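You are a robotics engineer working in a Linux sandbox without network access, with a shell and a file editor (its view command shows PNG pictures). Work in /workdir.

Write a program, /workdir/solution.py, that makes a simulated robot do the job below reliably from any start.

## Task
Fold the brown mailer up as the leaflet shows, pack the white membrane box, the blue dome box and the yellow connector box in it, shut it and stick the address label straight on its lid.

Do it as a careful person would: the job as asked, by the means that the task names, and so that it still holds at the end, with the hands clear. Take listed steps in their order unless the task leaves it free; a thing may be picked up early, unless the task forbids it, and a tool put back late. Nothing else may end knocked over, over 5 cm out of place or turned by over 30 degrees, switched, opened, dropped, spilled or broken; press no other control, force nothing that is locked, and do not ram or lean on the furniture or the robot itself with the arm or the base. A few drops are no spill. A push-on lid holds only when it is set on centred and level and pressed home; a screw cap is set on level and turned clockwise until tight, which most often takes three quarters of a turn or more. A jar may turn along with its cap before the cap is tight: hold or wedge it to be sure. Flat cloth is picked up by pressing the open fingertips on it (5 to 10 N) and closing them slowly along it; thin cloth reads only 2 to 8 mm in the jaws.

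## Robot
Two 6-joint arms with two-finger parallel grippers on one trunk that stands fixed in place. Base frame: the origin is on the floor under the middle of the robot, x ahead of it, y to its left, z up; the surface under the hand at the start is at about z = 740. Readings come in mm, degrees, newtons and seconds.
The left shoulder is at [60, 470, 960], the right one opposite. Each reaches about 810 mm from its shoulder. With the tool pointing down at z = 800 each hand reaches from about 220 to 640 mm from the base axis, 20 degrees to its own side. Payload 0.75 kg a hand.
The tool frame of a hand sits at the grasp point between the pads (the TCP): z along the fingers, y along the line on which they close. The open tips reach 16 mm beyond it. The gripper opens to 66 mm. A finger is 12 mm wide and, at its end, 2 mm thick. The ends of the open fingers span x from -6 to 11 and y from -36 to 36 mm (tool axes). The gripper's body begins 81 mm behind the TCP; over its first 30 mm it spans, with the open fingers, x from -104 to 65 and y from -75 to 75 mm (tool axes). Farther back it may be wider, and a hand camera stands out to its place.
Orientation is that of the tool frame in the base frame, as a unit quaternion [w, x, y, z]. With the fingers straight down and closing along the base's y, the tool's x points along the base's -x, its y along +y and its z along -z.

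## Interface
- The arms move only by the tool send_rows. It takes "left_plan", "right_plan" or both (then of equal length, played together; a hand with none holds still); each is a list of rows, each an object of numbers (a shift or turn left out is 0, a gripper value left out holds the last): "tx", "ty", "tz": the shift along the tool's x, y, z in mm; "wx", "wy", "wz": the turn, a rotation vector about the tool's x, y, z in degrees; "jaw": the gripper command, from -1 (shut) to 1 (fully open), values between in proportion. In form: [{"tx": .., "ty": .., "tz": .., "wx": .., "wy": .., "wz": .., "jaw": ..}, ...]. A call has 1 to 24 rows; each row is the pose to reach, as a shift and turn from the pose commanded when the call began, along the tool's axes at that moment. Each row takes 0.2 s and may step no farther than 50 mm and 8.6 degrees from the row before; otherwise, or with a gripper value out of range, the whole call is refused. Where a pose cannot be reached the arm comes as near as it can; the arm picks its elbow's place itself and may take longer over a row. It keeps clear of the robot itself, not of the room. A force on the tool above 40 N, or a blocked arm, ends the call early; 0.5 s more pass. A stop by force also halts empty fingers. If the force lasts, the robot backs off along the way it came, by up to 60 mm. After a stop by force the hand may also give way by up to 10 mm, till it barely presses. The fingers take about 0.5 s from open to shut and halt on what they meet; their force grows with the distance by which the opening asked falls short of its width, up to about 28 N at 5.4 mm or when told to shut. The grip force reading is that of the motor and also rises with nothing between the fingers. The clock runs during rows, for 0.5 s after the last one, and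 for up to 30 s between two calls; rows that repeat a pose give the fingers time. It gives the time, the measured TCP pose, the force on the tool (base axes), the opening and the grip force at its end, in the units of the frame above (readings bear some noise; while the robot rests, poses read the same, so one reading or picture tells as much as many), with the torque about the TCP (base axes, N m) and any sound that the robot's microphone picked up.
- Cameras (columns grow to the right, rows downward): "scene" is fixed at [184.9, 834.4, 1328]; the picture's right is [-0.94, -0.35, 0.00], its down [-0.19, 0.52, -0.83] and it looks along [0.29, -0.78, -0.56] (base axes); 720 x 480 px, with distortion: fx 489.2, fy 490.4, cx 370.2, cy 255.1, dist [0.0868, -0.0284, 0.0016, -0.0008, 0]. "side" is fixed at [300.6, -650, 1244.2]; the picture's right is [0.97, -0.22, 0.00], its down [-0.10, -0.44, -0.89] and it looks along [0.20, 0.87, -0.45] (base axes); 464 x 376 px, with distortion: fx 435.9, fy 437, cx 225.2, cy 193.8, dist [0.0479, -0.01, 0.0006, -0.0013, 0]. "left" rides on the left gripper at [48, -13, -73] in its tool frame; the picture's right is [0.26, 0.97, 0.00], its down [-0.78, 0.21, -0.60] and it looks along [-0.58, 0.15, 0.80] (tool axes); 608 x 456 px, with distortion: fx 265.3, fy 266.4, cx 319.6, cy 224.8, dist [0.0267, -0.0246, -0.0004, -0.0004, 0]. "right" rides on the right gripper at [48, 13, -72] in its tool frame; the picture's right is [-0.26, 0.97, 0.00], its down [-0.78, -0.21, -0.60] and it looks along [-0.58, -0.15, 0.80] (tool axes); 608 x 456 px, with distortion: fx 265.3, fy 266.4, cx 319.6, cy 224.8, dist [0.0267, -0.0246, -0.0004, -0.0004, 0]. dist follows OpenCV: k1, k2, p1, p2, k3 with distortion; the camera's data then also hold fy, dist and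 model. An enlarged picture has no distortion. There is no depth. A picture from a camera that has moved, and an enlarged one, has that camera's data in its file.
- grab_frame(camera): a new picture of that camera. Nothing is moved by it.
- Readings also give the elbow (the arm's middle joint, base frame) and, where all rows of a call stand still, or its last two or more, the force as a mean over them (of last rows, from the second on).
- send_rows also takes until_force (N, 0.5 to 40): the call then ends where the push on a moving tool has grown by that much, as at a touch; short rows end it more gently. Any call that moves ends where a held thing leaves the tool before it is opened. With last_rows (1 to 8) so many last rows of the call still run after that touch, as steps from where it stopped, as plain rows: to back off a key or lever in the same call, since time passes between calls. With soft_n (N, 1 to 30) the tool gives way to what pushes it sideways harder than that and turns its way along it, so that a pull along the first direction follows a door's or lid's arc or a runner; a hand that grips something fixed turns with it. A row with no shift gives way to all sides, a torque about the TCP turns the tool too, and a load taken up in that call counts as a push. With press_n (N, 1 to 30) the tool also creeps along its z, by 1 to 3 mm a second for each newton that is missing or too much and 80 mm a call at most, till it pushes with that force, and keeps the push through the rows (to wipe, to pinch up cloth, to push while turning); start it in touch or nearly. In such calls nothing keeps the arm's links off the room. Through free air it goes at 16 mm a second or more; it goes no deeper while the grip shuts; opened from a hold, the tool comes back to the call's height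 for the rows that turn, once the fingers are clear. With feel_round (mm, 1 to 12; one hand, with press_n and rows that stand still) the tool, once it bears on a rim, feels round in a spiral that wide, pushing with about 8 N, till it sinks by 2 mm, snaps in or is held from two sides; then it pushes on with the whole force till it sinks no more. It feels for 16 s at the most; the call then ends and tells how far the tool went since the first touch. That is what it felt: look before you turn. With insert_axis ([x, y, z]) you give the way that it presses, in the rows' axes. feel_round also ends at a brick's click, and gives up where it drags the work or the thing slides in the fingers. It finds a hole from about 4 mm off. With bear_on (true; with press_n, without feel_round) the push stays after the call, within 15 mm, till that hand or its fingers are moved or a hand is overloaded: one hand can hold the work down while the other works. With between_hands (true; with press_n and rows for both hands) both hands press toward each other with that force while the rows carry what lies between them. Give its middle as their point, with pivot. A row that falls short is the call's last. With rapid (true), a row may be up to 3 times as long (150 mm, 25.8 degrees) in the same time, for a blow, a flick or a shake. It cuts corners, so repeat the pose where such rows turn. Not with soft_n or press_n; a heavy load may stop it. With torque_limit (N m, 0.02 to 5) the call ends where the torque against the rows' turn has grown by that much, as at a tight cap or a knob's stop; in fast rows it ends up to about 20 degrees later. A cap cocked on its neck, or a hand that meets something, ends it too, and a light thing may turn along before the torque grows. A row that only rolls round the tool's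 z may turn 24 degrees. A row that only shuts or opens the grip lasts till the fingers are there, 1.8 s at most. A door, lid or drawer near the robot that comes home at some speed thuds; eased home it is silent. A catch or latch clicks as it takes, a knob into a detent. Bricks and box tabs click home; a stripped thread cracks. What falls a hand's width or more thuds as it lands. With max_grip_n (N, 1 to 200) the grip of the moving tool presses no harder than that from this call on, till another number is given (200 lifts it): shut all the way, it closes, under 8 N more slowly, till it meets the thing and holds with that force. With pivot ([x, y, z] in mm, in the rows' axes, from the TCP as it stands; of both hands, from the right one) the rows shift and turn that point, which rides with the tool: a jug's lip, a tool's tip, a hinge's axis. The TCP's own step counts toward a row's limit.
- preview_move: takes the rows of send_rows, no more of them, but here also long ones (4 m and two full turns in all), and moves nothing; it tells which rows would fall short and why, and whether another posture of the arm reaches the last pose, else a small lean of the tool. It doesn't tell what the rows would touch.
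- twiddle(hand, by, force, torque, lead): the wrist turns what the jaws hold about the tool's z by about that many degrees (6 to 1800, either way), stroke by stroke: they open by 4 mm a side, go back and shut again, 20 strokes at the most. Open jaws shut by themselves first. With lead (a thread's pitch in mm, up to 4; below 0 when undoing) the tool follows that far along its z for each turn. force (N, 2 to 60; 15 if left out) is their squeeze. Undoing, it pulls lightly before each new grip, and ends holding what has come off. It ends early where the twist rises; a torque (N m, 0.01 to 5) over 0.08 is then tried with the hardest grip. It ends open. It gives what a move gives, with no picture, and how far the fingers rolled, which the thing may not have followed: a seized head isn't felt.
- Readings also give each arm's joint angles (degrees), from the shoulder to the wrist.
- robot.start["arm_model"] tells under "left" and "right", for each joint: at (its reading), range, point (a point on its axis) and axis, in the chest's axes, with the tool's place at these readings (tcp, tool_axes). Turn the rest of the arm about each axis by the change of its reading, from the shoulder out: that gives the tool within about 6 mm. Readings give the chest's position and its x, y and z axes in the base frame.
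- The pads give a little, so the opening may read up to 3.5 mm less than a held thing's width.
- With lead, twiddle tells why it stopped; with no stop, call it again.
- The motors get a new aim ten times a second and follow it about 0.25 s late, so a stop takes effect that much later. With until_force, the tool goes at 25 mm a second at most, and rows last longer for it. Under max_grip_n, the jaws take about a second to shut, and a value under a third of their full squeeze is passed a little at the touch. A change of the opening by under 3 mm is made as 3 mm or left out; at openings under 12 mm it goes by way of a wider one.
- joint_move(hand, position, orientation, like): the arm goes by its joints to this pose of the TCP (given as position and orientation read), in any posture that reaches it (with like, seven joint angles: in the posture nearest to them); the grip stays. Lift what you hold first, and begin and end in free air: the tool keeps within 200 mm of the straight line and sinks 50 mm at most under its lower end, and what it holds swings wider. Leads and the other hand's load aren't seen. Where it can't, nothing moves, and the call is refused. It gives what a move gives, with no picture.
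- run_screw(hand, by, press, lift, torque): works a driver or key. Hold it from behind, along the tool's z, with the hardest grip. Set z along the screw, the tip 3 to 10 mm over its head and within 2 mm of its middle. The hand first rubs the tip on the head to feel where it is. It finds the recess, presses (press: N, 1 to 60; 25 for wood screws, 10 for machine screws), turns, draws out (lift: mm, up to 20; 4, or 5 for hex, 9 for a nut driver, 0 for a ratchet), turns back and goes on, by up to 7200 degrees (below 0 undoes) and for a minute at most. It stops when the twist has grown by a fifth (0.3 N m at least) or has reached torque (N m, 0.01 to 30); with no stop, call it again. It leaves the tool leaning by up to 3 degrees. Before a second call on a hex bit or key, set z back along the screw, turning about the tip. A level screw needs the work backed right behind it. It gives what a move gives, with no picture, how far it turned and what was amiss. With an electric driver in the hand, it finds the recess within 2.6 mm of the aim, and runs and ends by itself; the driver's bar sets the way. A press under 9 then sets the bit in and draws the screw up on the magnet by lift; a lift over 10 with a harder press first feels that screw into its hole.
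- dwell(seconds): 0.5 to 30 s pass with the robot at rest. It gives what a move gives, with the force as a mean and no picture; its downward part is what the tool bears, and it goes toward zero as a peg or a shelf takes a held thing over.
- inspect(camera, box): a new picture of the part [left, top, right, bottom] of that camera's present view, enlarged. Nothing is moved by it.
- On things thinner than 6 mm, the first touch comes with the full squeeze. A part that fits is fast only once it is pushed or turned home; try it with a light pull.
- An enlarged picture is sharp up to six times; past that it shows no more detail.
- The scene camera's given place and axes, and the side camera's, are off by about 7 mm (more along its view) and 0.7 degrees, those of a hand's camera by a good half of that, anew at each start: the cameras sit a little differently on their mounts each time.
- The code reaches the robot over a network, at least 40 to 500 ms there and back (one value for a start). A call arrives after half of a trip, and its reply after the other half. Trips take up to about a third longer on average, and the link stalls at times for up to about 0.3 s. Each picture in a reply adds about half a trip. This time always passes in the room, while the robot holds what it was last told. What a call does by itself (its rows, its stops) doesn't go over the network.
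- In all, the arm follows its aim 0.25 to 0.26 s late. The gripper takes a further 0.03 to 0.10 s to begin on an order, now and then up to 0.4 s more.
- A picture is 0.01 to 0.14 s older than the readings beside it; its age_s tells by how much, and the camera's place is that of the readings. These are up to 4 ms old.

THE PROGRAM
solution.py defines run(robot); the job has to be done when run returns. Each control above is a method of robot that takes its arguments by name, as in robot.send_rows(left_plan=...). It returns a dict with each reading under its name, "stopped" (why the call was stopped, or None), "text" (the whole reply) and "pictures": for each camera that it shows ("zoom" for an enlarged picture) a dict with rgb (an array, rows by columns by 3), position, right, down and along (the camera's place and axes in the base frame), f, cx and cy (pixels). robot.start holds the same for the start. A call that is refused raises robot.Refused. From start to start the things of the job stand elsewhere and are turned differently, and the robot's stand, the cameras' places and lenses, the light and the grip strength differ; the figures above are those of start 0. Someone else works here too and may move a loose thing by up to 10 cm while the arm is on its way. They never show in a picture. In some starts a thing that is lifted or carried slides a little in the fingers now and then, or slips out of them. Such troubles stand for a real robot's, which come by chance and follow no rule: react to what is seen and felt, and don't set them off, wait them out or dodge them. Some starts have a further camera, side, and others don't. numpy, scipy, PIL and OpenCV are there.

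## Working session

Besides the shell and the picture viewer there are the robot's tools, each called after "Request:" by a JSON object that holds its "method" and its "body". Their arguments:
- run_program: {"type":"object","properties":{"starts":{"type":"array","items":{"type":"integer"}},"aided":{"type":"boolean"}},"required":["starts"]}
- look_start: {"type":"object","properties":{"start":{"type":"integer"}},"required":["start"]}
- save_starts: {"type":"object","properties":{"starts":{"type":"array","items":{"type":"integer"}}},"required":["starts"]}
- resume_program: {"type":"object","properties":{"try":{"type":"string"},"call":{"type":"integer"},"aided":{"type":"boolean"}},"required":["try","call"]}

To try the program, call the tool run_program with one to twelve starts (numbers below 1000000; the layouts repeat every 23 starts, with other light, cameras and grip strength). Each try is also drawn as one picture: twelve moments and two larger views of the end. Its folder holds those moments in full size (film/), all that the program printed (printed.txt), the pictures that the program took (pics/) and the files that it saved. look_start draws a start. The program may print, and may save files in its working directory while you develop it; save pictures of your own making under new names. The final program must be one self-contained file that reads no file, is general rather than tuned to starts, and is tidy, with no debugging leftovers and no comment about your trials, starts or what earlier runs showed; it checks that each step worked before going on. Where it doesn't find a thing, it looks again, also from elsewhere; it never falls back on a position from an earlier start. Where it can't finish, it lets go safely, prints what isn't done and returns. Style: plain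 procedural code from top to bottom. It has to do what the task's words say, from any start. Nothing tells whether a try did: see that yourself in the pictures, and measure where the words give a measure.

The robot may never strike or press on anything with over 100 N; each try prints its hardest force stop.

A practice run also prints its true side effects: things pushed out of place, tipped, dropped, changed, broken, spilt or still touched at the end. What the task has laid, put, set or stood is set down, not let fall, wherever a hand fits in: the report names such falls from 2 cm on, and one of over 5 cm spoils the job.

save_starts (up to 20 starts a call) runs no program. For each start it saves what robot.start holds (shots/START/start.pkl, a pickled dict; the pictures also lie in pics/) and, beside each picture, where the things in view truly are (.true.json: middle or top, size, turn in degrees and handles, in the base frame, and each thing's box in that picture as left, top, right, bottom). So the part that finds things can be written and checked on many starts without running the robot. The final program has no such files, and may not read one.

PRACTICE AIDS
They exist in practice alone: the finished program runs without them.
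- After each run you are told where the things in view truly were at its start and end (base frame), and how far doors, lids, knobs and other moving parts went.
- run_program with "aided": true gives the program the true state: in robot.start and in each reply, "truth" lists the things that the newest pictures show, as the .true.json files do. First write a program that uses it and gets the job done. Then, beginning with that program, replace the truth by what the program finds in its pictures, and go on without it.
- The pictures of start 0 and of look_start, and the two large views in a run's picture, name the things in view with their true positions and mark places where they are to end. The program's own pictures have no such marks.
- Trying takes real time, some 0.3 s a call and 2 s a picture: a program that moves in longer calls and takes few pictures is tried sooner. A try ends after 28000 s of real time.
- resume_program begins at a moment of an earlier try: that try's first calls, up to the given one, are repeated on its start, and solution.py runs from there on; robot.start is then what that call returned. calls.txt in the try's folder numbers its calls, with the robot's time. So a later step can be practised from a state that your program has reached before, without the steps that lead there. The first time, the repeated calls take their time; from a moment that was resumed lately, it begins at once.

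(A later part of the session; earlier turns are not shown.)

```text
truly, at the start (base frame, mm): brown mailer middle [410.0, -32.0, 741.0], turned 33.0 degrees; white membrane box middle [438.0, 266.0, 748.0], turned 80.0 degrees; brown mailer inside top [408.0, -28.0, 743.0], turned 33.0 degrees; blue dome box middle [361.0, 384.0, 748.0], turned -18.0 degrees; yellow connector box middle [604.0, 254.0, 748.0], turned 141.0 degrees; address label middle [307.0, -271.0, 815.0], turned -107.0 degrees; brown mailer tuck flap middle [296.0, 147.0, 741.0], turned to -0.0 degrees (shut 90.0, open 0.0); brown mailer right lid wing middle [416.0, 144.0, 741.0], turned to 0.0 degrees (shut 90.0, open 0.0); brown mailer left back ear middle [279.0, -31.0, 741.0], turned to 0.0 degrees (shut 90.0, open 0.0); brown mailer lid middle [332.0, 90.0, 741.0], turned to -0.0 degrees (shut 90.0, open 0.0); brown mailer left outer wall middle [311.0, -95.0, 741.0], turned to -0.0 degrees (shut 90.0, open 0.0); brown mailer left wall top middle [288.0, -110.0, 741.0], turned to -0.0 degrees (shut 90.0, open 0.0); brown mailer left inner wall middle [265.0, -125.0, 741.0], turned to 0.0 degrees (shut 90.0, open 0.0); brown mailer left lid wing middle [248.0, 37.0, 741.0], turned to 0.0 degrees (shut 90.0, open 0.0); brown mailer back wall middle [371.0, 30.0, 741.0], turned to -0.0 degrees (shut 90.0, open 0.0); brown mailer right back ear middle [465.0, 88.0, 741.0], turned to 0.0 degrees (shut 90.0, open 0.0)
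truly, at the end (base frame, mm): brown mailer middle [371.0, 102.0, 741.0], turned -81.0 degrees; white membrane box middle [368.0, 122.0, 751.0], turned 98.0 degrees; brown mailer inside top [375.0, 103.0, 743.0], turned -81.0 degrees; blue dome box middle [380.0, 93.0, 767.0], turned -172.0 degrees; yellow connector box middle [373.0, 144.0, 767.0], turned 8.0 degrees; address label middle [374.0, 82.0, 790.0], turned -80.0 degrees; label feeder middle [365.0, -288.0, 777.0], turned -107.0 degrees; brown mailer left wall top middle [357.0, 191.0, 791.0], turned to 83.0 degrees (shut 90.0, open 0.0); brown mailer left outer wall middle [357.0, 195.0, 766.0], turned to 89.5 degrees (shut 90.0, open 0.0); brown mailer left lid wing middle [359.0, 183.0, 771.0], turned to 90.8 degrees (shut 90.0, open 0.0); brown mailer left inner wall middle [358.0, 188.0, 768.0], turned to 96.0 degrees (shut 90.0, open 0.0); brown mailer left back ear middle [384.0, 195.0, 764.0], turned to 89.4 degrees (shut 90.0, open 0.0); brown mailer left front ear middle [329.0, 187.0, 765.0], turned to 89.4 degrees (shut 90.0, open 0.0); brown mailer lid middle [372.0, 102.0, 788.0], turned to 91.4 degrees (shut 90.0, open 0.0); brown mailer back wall middle [418.0, 110.0, 766.0], turned to 91.4 degrees (shut 90.0, open 0.0); brown mailer front wall middle [323.0, 95.0, 766.0], turned to 89.1 degrees (shut 90.0, open 0.0)
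truly, parts that move: brown mailer tuck flap turns from 90 (shut) to 0 (open) degrees: -0 at the start, -20.3 to 127.5 on the way, 88.1 at the end; brown mailer right lid wing turns from 90 (shut) to 0 (open) degrees: 0 at the start, -1.1 to 172 on the way, 89.3 at the end; brown mailer left back ear turns from 90 (shut) to 0 (open) degrees: 0 at the start, -34.1 to 165.5 on the way, 89.4 at the end; brown mailer lid turns from 90 (shut) to 0 (open) degrees: -0 at the start, -61.3 to 91.4 on the way, 91.4 at the end; brown mailer left outer wall turns from 90 (shut) to 0 (open) degrees: -0 at the start, -0.2 to 90.5 on the way, 89.5 at the end; brown mailer left wall top turns from 90 (shut) to 0 (open) degrees: -0 at the start, -4.1 to 94 on the way, 83 at the end; brown mailer left inner wall turns from 90 (shut) to 0 (open) degrees: 0 at the start, -0.2 to 107.8 on the way, 96 at the end; brown mailer left lid wing turns from 90 (shut) to 0 (open) degrees: 0 at the start, 0 to 172 on the way, 90.8 at the end

start 114: the program ran to its end; ended at 1035 s after 752 calls; force stops 1, the hardest at 40 N; side effects: none; picture: runs/126_start114/film.png
truly, at the start (base frame, mm): brown mailer middle [410.0, 44.0, 741.0], turned -104.0 degrees; white membrane box middle [599.0, 173.0, 748.0], turned -39.0 degrees; brown mailer inside top [413.0, 43.0, 743.0], turned -104.0 degrees; blue dome box middle [551.0, 281.0, 748.0], turned 0.0 degrees; yellow connector box middle [419.0, 321.0, 748.0], turned -159.0 degrees; address label middle [585.0, -257.0, 815.0], turned -83.0 degrees; brown mailer left front ear middle [366.0, 168.0, 741.0], turned to -0.0 degrees (shut 90.0, open 0.0); brown mailer right front ear middle [314.0, -47.0, 741.0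], turned to -0.0 degrees (shut 90.0, open 0.0); brown mailer left inner wall middle [450.0, 212.0, 741.0], turned to 0.0 degrees (shut 90.0, open 0.0); brown mailer left wall top middle [444.0, 185.0, 741.0], turned to 0.0 degrees (shut 90.0, open 0.0); brown mailer right wall top middle [375.0, -98.0, 741.0], turned to 0.0 degrees (shut 90.0, open 0.0); brown mailer left outer wall middle [437.0, 158.0, 741.0], turned to -0.0 degrees (shut 90.0, open 0.0); brown mailer right inner wall middle [369.0, -124.0, 741.0], turned to 0.0 degrees (shut 90.0, open 0.0); brown mailer right outer wall middle [382.0, -71.0, 741.0], turned to -0.0 degrees (shut 90.0, open 0.0); brown mailer front wall middle [339.0, 61.0, 741.0], turned to 0.0 degrees (shut 90.0, open 0.0); brown mailer right back ear middle [453.0, -81.0, 741.0], turned to 0.0 degrees (shut 90.0, open 0.0)
truly, at the end (base frame, mm): brown mailer middle [363.0, 91.0, 741.0], turned -78.0 degrees; white membrane box middle [362.0, 109.0, 751.0], turned -79.0 degrees; brown mailer inside top [367.0, 92.0, 743.0], turned -78.0 degrees; blue dome box middle [375.0, 84.0, 767.0], turned -169.0 degrees; yellow connector box middle [365.0, 132.0, 767.0], turned 12.0 degrees; address label middle [368.0, 55.0, 790.0], turned -64.0 degrees; brown mailer left wall top middle [345.0, 180.0, 791.0], turned to 83.1 degrees (shut 90.0, open 0.0); brown mailer left outer wall middle [344.0, 183.0, 766.0], turned to 89.5 degrees (shut 90.0, open 0.0); brown mailer left lid wing middle [347.0, 171.0, 771.0], turned to 92.0 degrees (shut 90.0, open 0.0); brown mailer left inner wall middle [346.0, 176.0, 768.0], turned to 96.0 degrees (shut 90.0, open 0.0); brown mailer left back ear middle [371.0, 185.0, 764.0], turned to 89.4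 degrees (shut 90.0, open 0.0); brown mailer left front ear middle [317.0, 174.0, 765.0], turned to 89.4 degrees (shut 90.0, open 0.0); brown mailer lid middle [364.0, 92.0, 788.0], turned to 91.5 degrees (shut 90.0, open 0.0); brown mailer back wall middle [410.0, 101.0, 766.0], turned to 91.3 degrees (shut 90.0, open 0.0); brown mailer front wall middle [316.0, 81.0, 766.0], turned to 89.2 degrees (shut 90.0, open 0.0); brown mailer tuck flap middle [319.0, 82.0, 765.0], turned to 88.0 degrees (shut 90.0, open 0.0)
truly, parts that move: brown mailer left front ear turns from 90 (shut) to 0 (open) degrees: -0 at the start, -0 to 156 on the way, 89.4 at the end; brown mailer right front ear turns from 90 (shut) to 0 (open) degrees: -0 at the start, -0 to 152.3 on the way, 89.4 at the end; brown mailer left inner wall turns from 90 (shut) to 0 (open) degrees: 0 at the start, 0 to 108.7 on the way, 96 at the end; brown mailer left wall top turns from 90 (shut) to 0 (open) degrees: 0 at the start, -2.5 to 97.1 on the way, 83.1 at the end; brown mailer right wall top turns from 90 (shut) to 0 (open) degrees: 0 at the start, -3.1 to 92.3 on the way, 82.2 at the end; brown mailer left outer wall turns from 90 (shut) to 0 (open) degrees: -0 at the start, -0.2 to 90.5 on the way, 89.5 at the end; brown mailer right inner wall turns from 90 (shut) to 0 (open) degrees: 0 at the start, 0 to 110.1 on the way, 96.9 at the end; brown mailer right outer wall turns from 90 (shut) to 0 (open) degrees: -0 at the start, -0.2 to 90.5 on the way, 89.5 at the end
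Gave up: the label is askew. Not done: press it on

start 115: the program ran to its end; ended at 1153 s after 790 calls; force stops 1, the hardest at 40 N; side effects: none; picture: runs/126_start115/film.png
truly, at the start (base frame, mm): brown mailer middle [393.0, 148.0, 741.0], turned -76.0 degrees; white membrane box middle [458.0, 446.0, 748.0], turned -32.0 degrees; brown mailer inside top [397.0, 149.0, 743.0], turned -76.0 degrees; blue dome box middle [581.0, 359.0, 748.0], turned 99.0 degrees; yellow connector box middle [654.0, 327.0, 748.0], turned 177.0 degrees; address label middle [510.0, -199.0, 815.0], turned -97.0 degrees; brown mailer right front ear middle [350.0, 23.0, 741.0], turned to -0.0 degrees (shut 90.0, open 0.0); brown mailer front wall middle [323.0, 130.0, 741.0], turned to 0.0 degrees (shut 90.0, open 0.0); brown mailer right outer wall middle [421.0, 33.0, 741.0], turned to -0.0 degrees (shut 90.0, open 0.0); brown mailer right wall top middle [428.0, 6.0, 741.0], turned to 0.0 degrees (shut 90.0, open 0.0); brown mailer right inner wall middle [435.0, -20.0, 741.0], turned to 0.0 degrees (shut 90.0, open 0.0); brown mailer left inner wall middle [352.0, 316.0, 741.0], turned to 0.0 degrees (shut 90.0, open 0.0); brown mailer left wall top middle [358.0, 289.0, 741.0], turned to 0.0 degrees (shut 90.0, open 0.0); brown mailer left back ear middle [436.0, 272.0, 741.0], turned to 0.0 degrees (shut 90.0, open 0.0); brown mailer right back ear middle [489.0, 57.0, 741.0], turned to 0.0 degrees (shut 90.0, open 0.0); brown mailer left lid wing middle [510.0, 279.0, 741.0], turned to 0.0 degrees (shut 90.0, open 0.0)
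truly, at the end (base frame, mm): brown mailer middle [362.0, 102.0, 741.0], turned -80.0 degrees; white membrane box middle [358.0, 120.0, 751.0], turned -80.0 degrees; brown mailer inside top [366.0, 102.0, 743.0], turned -80.0 degrees; blue dome box middle [371.0, 93.0, 767.0], turned 10.0 degrees; yellow connector box middle [360.0, 144.0, 767.0], turned 10.0 degrees; address label middle [476.0, -165.0, 740.0], turned -88.0 degrees; brown mailer left wall top middle [346.0, 190.0, 790.0], turned to 92.6 degrees (shut 90.0, open 0.0); brown mailer left outer wall middle [345.0, 194.0, 766.0], turned to 89.4 degrees (shut 90.0, open 0.0); brown mailer left lid wing middle [348.0, 182.0, 771.0], turned to 91.9 degrees (shut 90.0, open 0.0); brown mailer left inner wall middle [347.0, 187.0, 766.0], turned to 86.6 degrees (shut 90.0, open 0.0); brown mailer left front ear middle [318.0, 185.0, 765.0], turned to 89.4 degrees (shut 90.0, open 0.0); brown mailer left back ear middle [373.0, 195.0, 764.0], turned to 89.4 degrees (shut 90.0, open 0.0); brown mailer lid middle [363.0, 102.0, 788.0], turned to 91.3 degrees (shut 90.0, open 0.0); brown mailer back wall middle [409.0, 110.0, 766.0], turned to 91.5 degrees (shut 90.0, open 0.0); brown mailer front wall middle [314.0, 93.0, 766.0], turned to 89.0 degrees (shut 90.0, open 0.0); brown mailer tuck flap middle [317.0, 93.0, 765.0], turned to 88.2 degrees (shut 90.0, open 0.0)
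truly, parts that move: brown mailer right front ear turns from 90 (shut) to 0 (open) degrees: -0 at the start, -0 to 154.1 on the way, 89.4 at the end; brown mailer front wall turns from 90 (shut) to 0 (open) degrees: 0 at the start, 0 to 90.4 on the way, 89 at the end; brown mailer right outer wall turns from 90 (shut) to 0 (open) degrees: -0 at the start, -0.2 to 90.5 on the way, 89.5 at the end; brown mailer right wall top turns from 90 (shut) to 0 (open) degrees: 0 at the start, -2.8 to 94.1 on the way, 81.3 at the end; brown mailer right inner wall turns from 90 (shut) to 0 (open) degrees: 0 at the start, 0 to 108.3 on the way, 97.8 at the end; brown mailer left inner wall turns from 90 (shut) to 0 (open) degrees: 0 at the start, -0.3 to 109.8 on the way, 86.6 at the end; brown mailer left wall top turns from 90 (shut) to 0 (open) degrees: 0 at the start, -3.4 to 95.7 on the way, 92.6 at the end; brown mailer left back ear turns from 90 (shut) to 0 (open) degrees: 0 at the start, -34.9 to 163.8 on the way, 89.4 at the end
Gave up: the label is not in the hand. Not done: lay the label on the lid, press it on
```

```bash
cd /workdir; cat dev/pics.py; for s in 106 114 115; do echo "== $s"; ls runs/126_start$s/pics | grep png | tail -$([ $s = 106 ] && echo 60 || echo 42) | sed 's/.png//' | tr '\n' ' '; echo; done; sed -n 600,700p runs/126_start106/calls.txt | awk '{printf "%s:%s%s ",$1,$2,substr($4,1,1)}'; grep -n "^def pick" -A32 src/3_job.py
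```

```text
import sys,glob,cv2,numpy as np
d=sys.argv[1]; w=int(sys.argv[2]); ims=[]
for n in sys.argv[3:]:
    f=sorted(glob.glob(f'/workdir/runs/{d}/pics/{int(n):03d}_*.png'))[0]; i=cv2.imread(f); i=cv2.resize(i,(w,w*3//4),interpolation=cv2.INTER_AREA)
    cv2.putText(i,f.split('/')[-1][:-4],(3,14),0,.5,(0,255,255),1); ims.append(i)
c=1380//w; ims+=[ims[0]*0]*(-len(ims)%c)
cv2.imwrite('/workdir/tmp/a.png',np.vstack([np.hstack(ims[i:i+c]) for i in range(0,len(ims),c)]))
== 106
679_left 680_right 683_left 684_right 687_left 688_right 691_left 692_right 695_left 696_right 700_left 701_right 704_left 705_right 708_left 709_right 712_left 713_right 726_left 727_right 729_left 734_left 735_right 738_left 739_right 742_left 743_right 745_left 749_left 750_right 753_left 754_right 757_left 758_right 760_left 764_left 765_right 768_left 769_right 772_left 773_right 775_left 780_left 781_right 784_left 785_right 788_left 789_right 792_left 793_right 796_left 797_right 800_left 801_right 804_left 805_right 808_left 809_right 812_left 813_right 
== 114
608_right 611_left 612_right 614_left 620_left 621_right 628_left 629_right 631_left 637_left 638_right 644_left 645_right 647_left 653_left 654_right 661_left 662_right 665_left 666_right 673_left 674_right 697_left 698_right 701_right 713_left 714_right 716_left 718_left 741_left 742_right 743_left 756_left 757_right 770_left 771_right 772_left 785_left 786_right 799_left 800_right 801_left 
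== 115
655_right 662_left 663_right 665_left 671_left 672_right 678_left 679_right 682_left 683_right 690_left 691_right 714_left 715_right 718_right 731_left 732_right 734_left 750_left 751_right 754_right 767_left 768_right 770_left 786_left 787_right 790_right 793_left 794_right 798_left 799_right 802_left 803_right 806_left 807_right 810_left 811_right 814_left 815_right 833_left 834_right 836_left 
600:727.7s 601:728.8s 602:728.9g 603:729.0g 604:730.4s 605:731.8s 606:731.9g 607:732.0g 608:733.0s 609:734.2s 610:735.3s 611:736.1s 612:737.1s 613:738.0s 614:739.1s 615:740.4s 616:741.2s 617:742.2s 618:743.5s 619:745.3s 620:745.4g 621:745.5g 622:760.5s 623:760.5g 624:762.2s 625:763.9s 626:765.5s 627:765.6g 628:765.7g 629:767.3s 630:768.7s 631:768.8g 632:768.9g 633:770.3s 634:771.7s 635:771.8g 636:771.9g 637:773.6s 638:774.8s 639:774.9g 640:775.0g 641:776.6s 642:777.8s 643:777.9g 644:778.0g 645:779.4s 646:780.8s 647:780.9g 648:781.0g 649:782.8s 650:784.0s 651:784.0g 652:784.1g 653:785.8s 654:786.9s 655:787.0g 656:787.1g 657:788.5s 658:789.9s 659:790.0g 660:790.1g 661:791.1s 662:792.3s 663:793.5s 664:794.2s 665:795.4s 666:796.2s 667:797.4s 668:798.5s 669:799.3s 670:800.5s 671:801.9s 672:803.6s 673:803.6g 674:803.8g 675:818.8s 676:818.8g 677:820.3s 678:822.0s 679:823.6s 680:823.7g 681:823.8g 682:825.4s 683:826.8s 684:826.9g 685:827.0g 686:828.4s 687:829.8s 688:829.8g 689:829.9g 690:832.7s 691:832.8g 692:834.3s 693:835.9s 694:837.3s 695:837.3g 696:837.5g 697:839.1s 698:840.7s 699:840.9g 700:841.0g 132:def pick(name):
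133-    for _ in range(5):
134-        approach(name)
135-        if not handy(S[name][:, 3]):
136-            fetch(name)
137-            S[name] = flat(*S['goal'][LEFT][:2, 3], heading(S[name][:, 0]))
138-            continue
139-        T, width = grasp(S[name]), SHAPES[name]['width']
140-        swing(LEFT, up(T, 60), up(T, 25), jaw=width + 16, grip=15)
141-        move(LEFT, T, speed=50)
142-        stay(LEFT, 5, jaw=width - 12)
143-        if holds(name):
144-            S['taken'][LEFT] = T
145-            return
146-        stay(LEFT, jaw=width + 16)
147-        rise(LEFT, 85)
148-    raise Trouble(f'the {name} cannot be picked up')
149-
150-
151-def in_the_way(name):
152-    p = S[name][:3, 3]
153-    return footprint(name)[around(ROOM, 228)].any() or p[1] < ROOM[1, 3] + 100 or not handy(p, 7)
154-
155-
156-def park(name):
157-    """Put a box down at the side, within reach and clear of the folding."""
158-    pick(name)
159-    size = np.ones((SHAPES[name]['width'] // CELL, SHAPES[name]['length'] // CELL))
160-    gap = cv2.erode(np.minimum(clearance(name), distance_from(around(ROOM, 220))), size)
161-    cost = norm(MAP - (590, 400), axis=-1) + 50 * np.maximum(24 - gap, 0)
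162-    cells = handy(MAP, 25) & (MAP[..., 1] < 490)
163-    place = flat(*MAP[cells][cost[cells].argmin()], 0)
164-    move(LEFT, up(S['goal'][LEFT], 28), up(grasp(place), 28), up(grasp(place), 8), up(grasp(place), .5), speed=150)
```

```bash
cd /workdir; ls runs/126_start106/pics | grep png | tail -82 | head -24 | sed 's/.png//' | tr '\n' ' '; python3 dev/pics.py 126_start114 456 701 713 714 716 718 741; cp tmp/a.png tmp/b.png;  python3 dev/pics.py 126_start115 456 718 731 732 734 751 754; cp tmp/a.png tmp/c.png; python3 dev/pics.py 126_start106 345 $(ls runs/126_start106/pics | grep png | tail -74 | head -12 | cut -c1-3)
```

```text
620_left 625_left 626_right 629_left 630_right 633_left 634_right 637_left 638_right 641_left 642_right 645_left 646_right 649_left 650_right 653_left 654_right 657_left 658_right 672_left 673_right 675_left 679_left 680_right 
```

View /workdir/tmp/b.png

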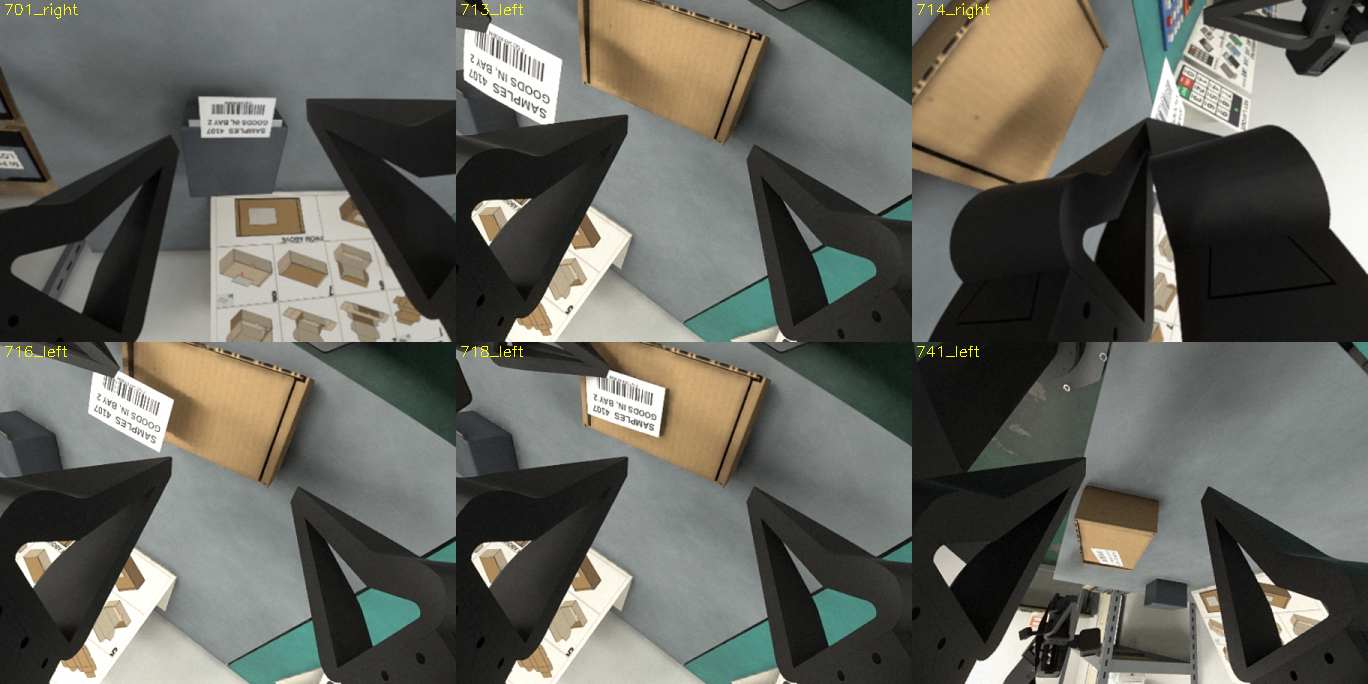

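View /workdir/tmp/c.png

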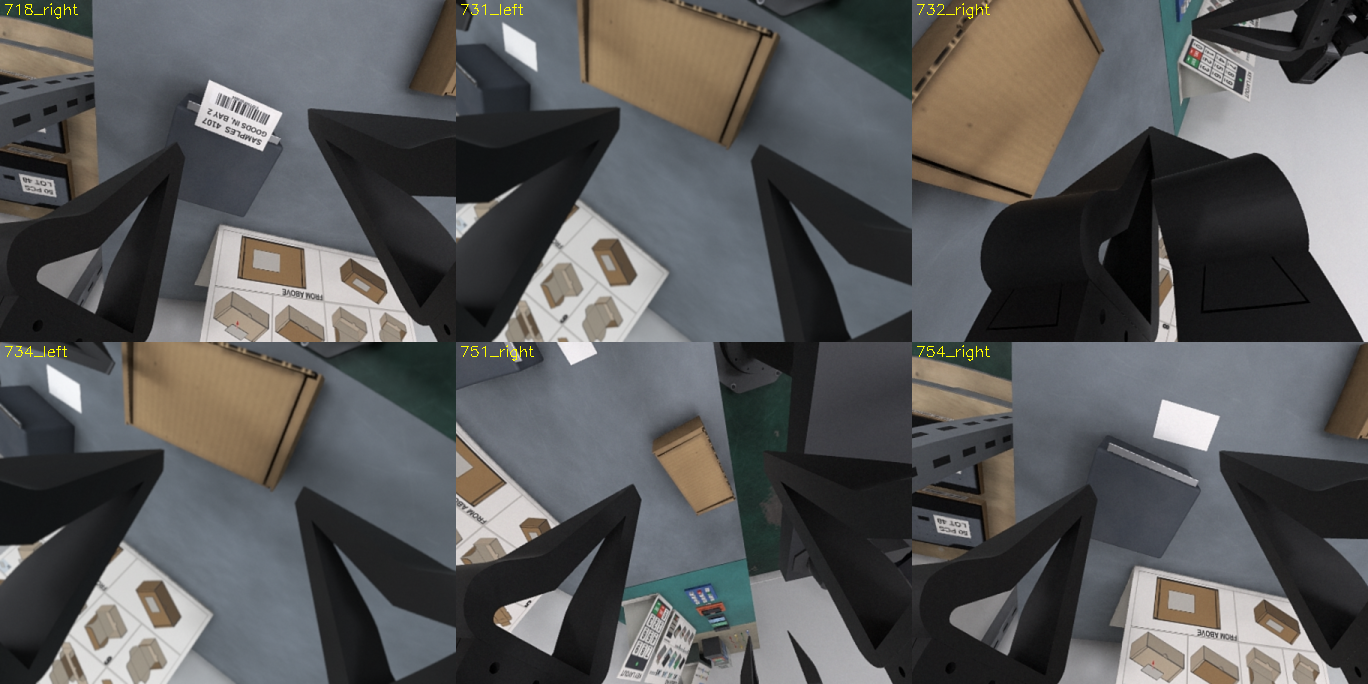

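View /workdir/tmp/a.png

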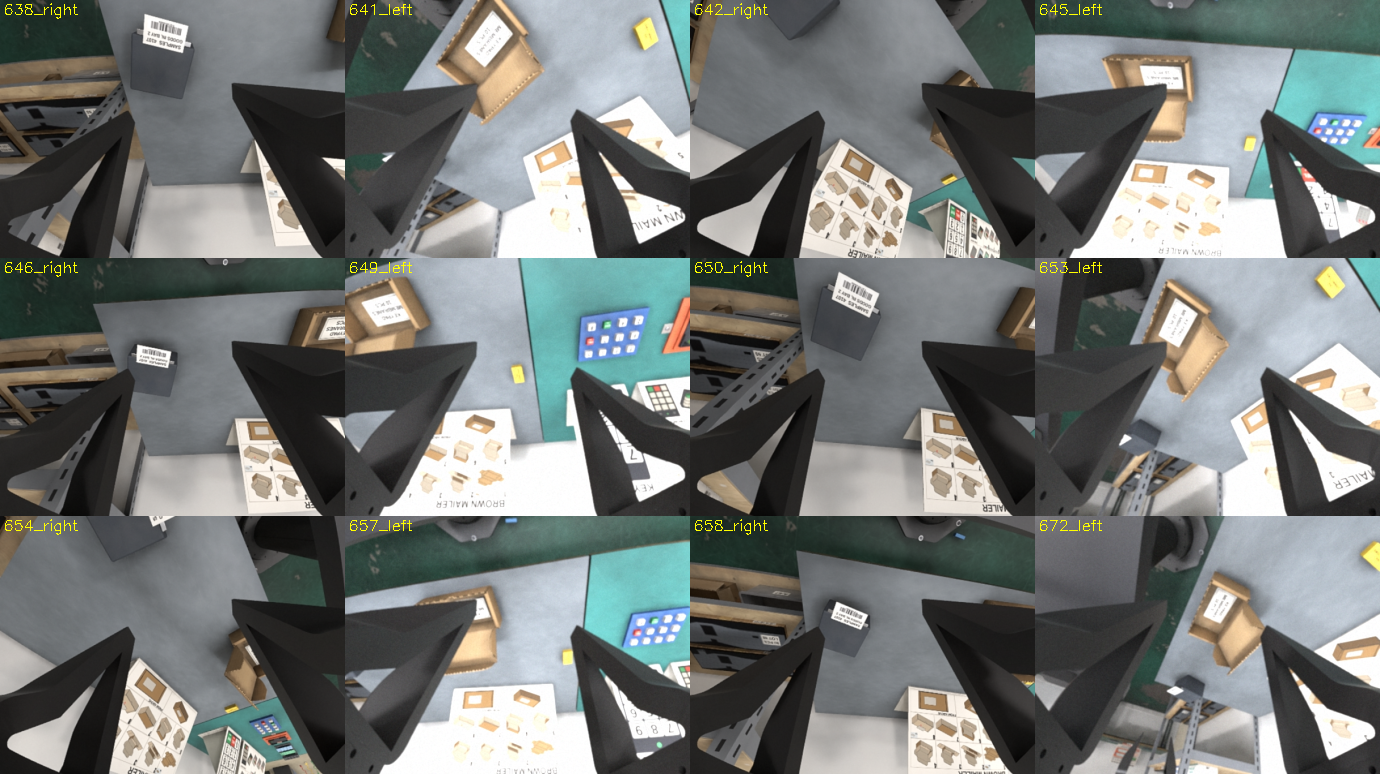

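```bash
cd /workdir; L=$(ls runs/126_start106/pics | grep png | awk -F_ '$1>=545 && $1<=620' | sed 's/.png//' | tr '\n' ' '); echo $L; sed -n 545,600p runs/126_start106/calls.txt | awk '{printf "%s:%s%s ",$1,$2,substr($4,1,1)}'; echo; python3 dev/pics.py 126_start106 345 $(echo $L | tr ' ' '\n' | cut -c1-3 | head -16); cat dev/offline.py; for s in 114 115 113; do echo $s; tail -130 runs/126_start$s/calls.txt | grep -B4 -A14 -m1 preview | awk '{printf "%s:%s%s ",$1,$2,substr($4,1,1)}'; echo; done; grep -l "grip_seen\|LABEL" tmp/*.py dev/*.py | head -20
```

```text
549_left 550_right 558_left 559_right 579_left 580_right 585_left 586_right 597_left 598_right 604_left 610_left 611_right 617_left 618_right 620_left
545:675.1s 546:676.6s 547:676.7g 548:676.8g 549:677.8s 550:679.0s 551:680.2s 552:681.4s 553:683.4s 554:683.4g 555:684.5s 556:685.7s 557:687.7s 558:688.5s 559:690.2s 560:690.3g 561:690.4g 562:692.8s 563:694.5s 564:695.7s 565:697.1s 566:698.6s 567:698.6g 568:698.7g 569:701.4s 570:701.5g 571:703.0s 572:704.6s 573:707.1s 574:707.2g 575:707.3g 576:708.9s 577:710.3s 578:710.4g 579:710.5g 580:712.0s 581:713.4s 582:713.5g 583:713.6g 584:715.4s 585:716.5s 586:716.6g 587:716.7g 588:718.5s 589:719.7s 590:719.8g 591:719.9g 592:721.3s 593:722.7s 594:722.8g 595:722.9g 596:724.7s 597:725.9s 598:725.9g 599:726.0g 600:727.7s 
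"views from the pictures of an unaided run"
import glob,json
from harness import *
H['out']=sys.stdout
class Pics:
    Refused=OSError
    def __init__(s,d):
        s.d='/workdir/runs/'+d; s.start=pickle.load(open('/workdir/shots/%s/start.pkl'%d.split('start')[1],'rb'))
        s.F=[f for f in sorted(glob.glob(s.d+'/pics/*.png')) if '/000_' not in f]; begin(s); S['reply']=dict(s.start)
    def place(s,f):
        h=f[:-4].split('_')[-1]; shot=json.load(open(f[:-3]+'json')); T=stated(shot)@inv(S['camera'][h]); C=T@inv(TIP)
        x,y,z,w=Rotation.from_matrix(C[:3,:3]).as_quat(); S['reply'].update({h+'_position':C[:3,3],h+'_orientation':(w,x,y,z),h+'_joint angles':np.insert(inverse(h,T),2,0)}); return h,shot
    def view(s,i):
        if isinstance(i,str): i=[k for k,f in enumerate(s.F) if '/'+i in f.split('pics')[1]][0]
        h,shot=s.place(s.F[i]); s.shot={**shot,'rgb':cv2.imread(s.F[i])[:,:,::-1]}; return snap(h)
    def grab_frame(s,camera): return {'pictures':{camera:s.shot}}
def calibrated(d):
    P=Pics(d); P.place(P.F[1]); V=[]
    for i in range(20):
        if i<6 and i%2==0: P.place(P.F[i+1])
        if i==13: P.place(P.F[4])
        V.append(P.view(i))
    for v in V[4:6]: balance(v)
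    S[MAILER],_=search(V[:6],MAILER,TABLE,True,range(0,360,6)); ok=adjust(V); P.V=V; return P
114
644:879.3s 645:879.5g 646:881.9s 647:884.0s 648:884.2p 649:885.4s 650:886.7s 651:888.2s 652:889.5s 653:891.4s 654:892.6s 655:894.9s 656:896.6s 657:897.0g 658:897.3g 659:898.6s 660:898.9g 661:900.7s 662:900.9g 
115
661:966.7s 662:966.9g 663:969.1s 664:971.1s 665:971.3p 666:972.5s 667:973.9s 668:975.5s 669:976.8s 670:978.9s 671:980.1s 672:982.1s 673:983.9s 674:984.1g 675:984.5g 676:985.9s 677:986.2g 678:987.4s 679:988.8s 
113
643:796.2s 644:796.3g 645:797.9s 646:799.7s 647:799.8p 648:800.5s 649:800.6p 650:801.8s 651:803.0s 652:804.4s 653:805.7s 654:807.5s 655:808.5s 656:810.5s 657:812.1s 658:812.1g 659:812.3g 660:813.4s 661:813.5g 
tmp/l.py
tmp/t.py
tmp/t2.py
dev/dry2.py
dev/dry3.py
dev/dry4.py
dev/harness.py
dev/labels.py
dev/labeltest.py
dev/main111.py
dev/main114.py
dev/main121.py
dev/main123.py
dev/main125.py
dev/tints.py
```

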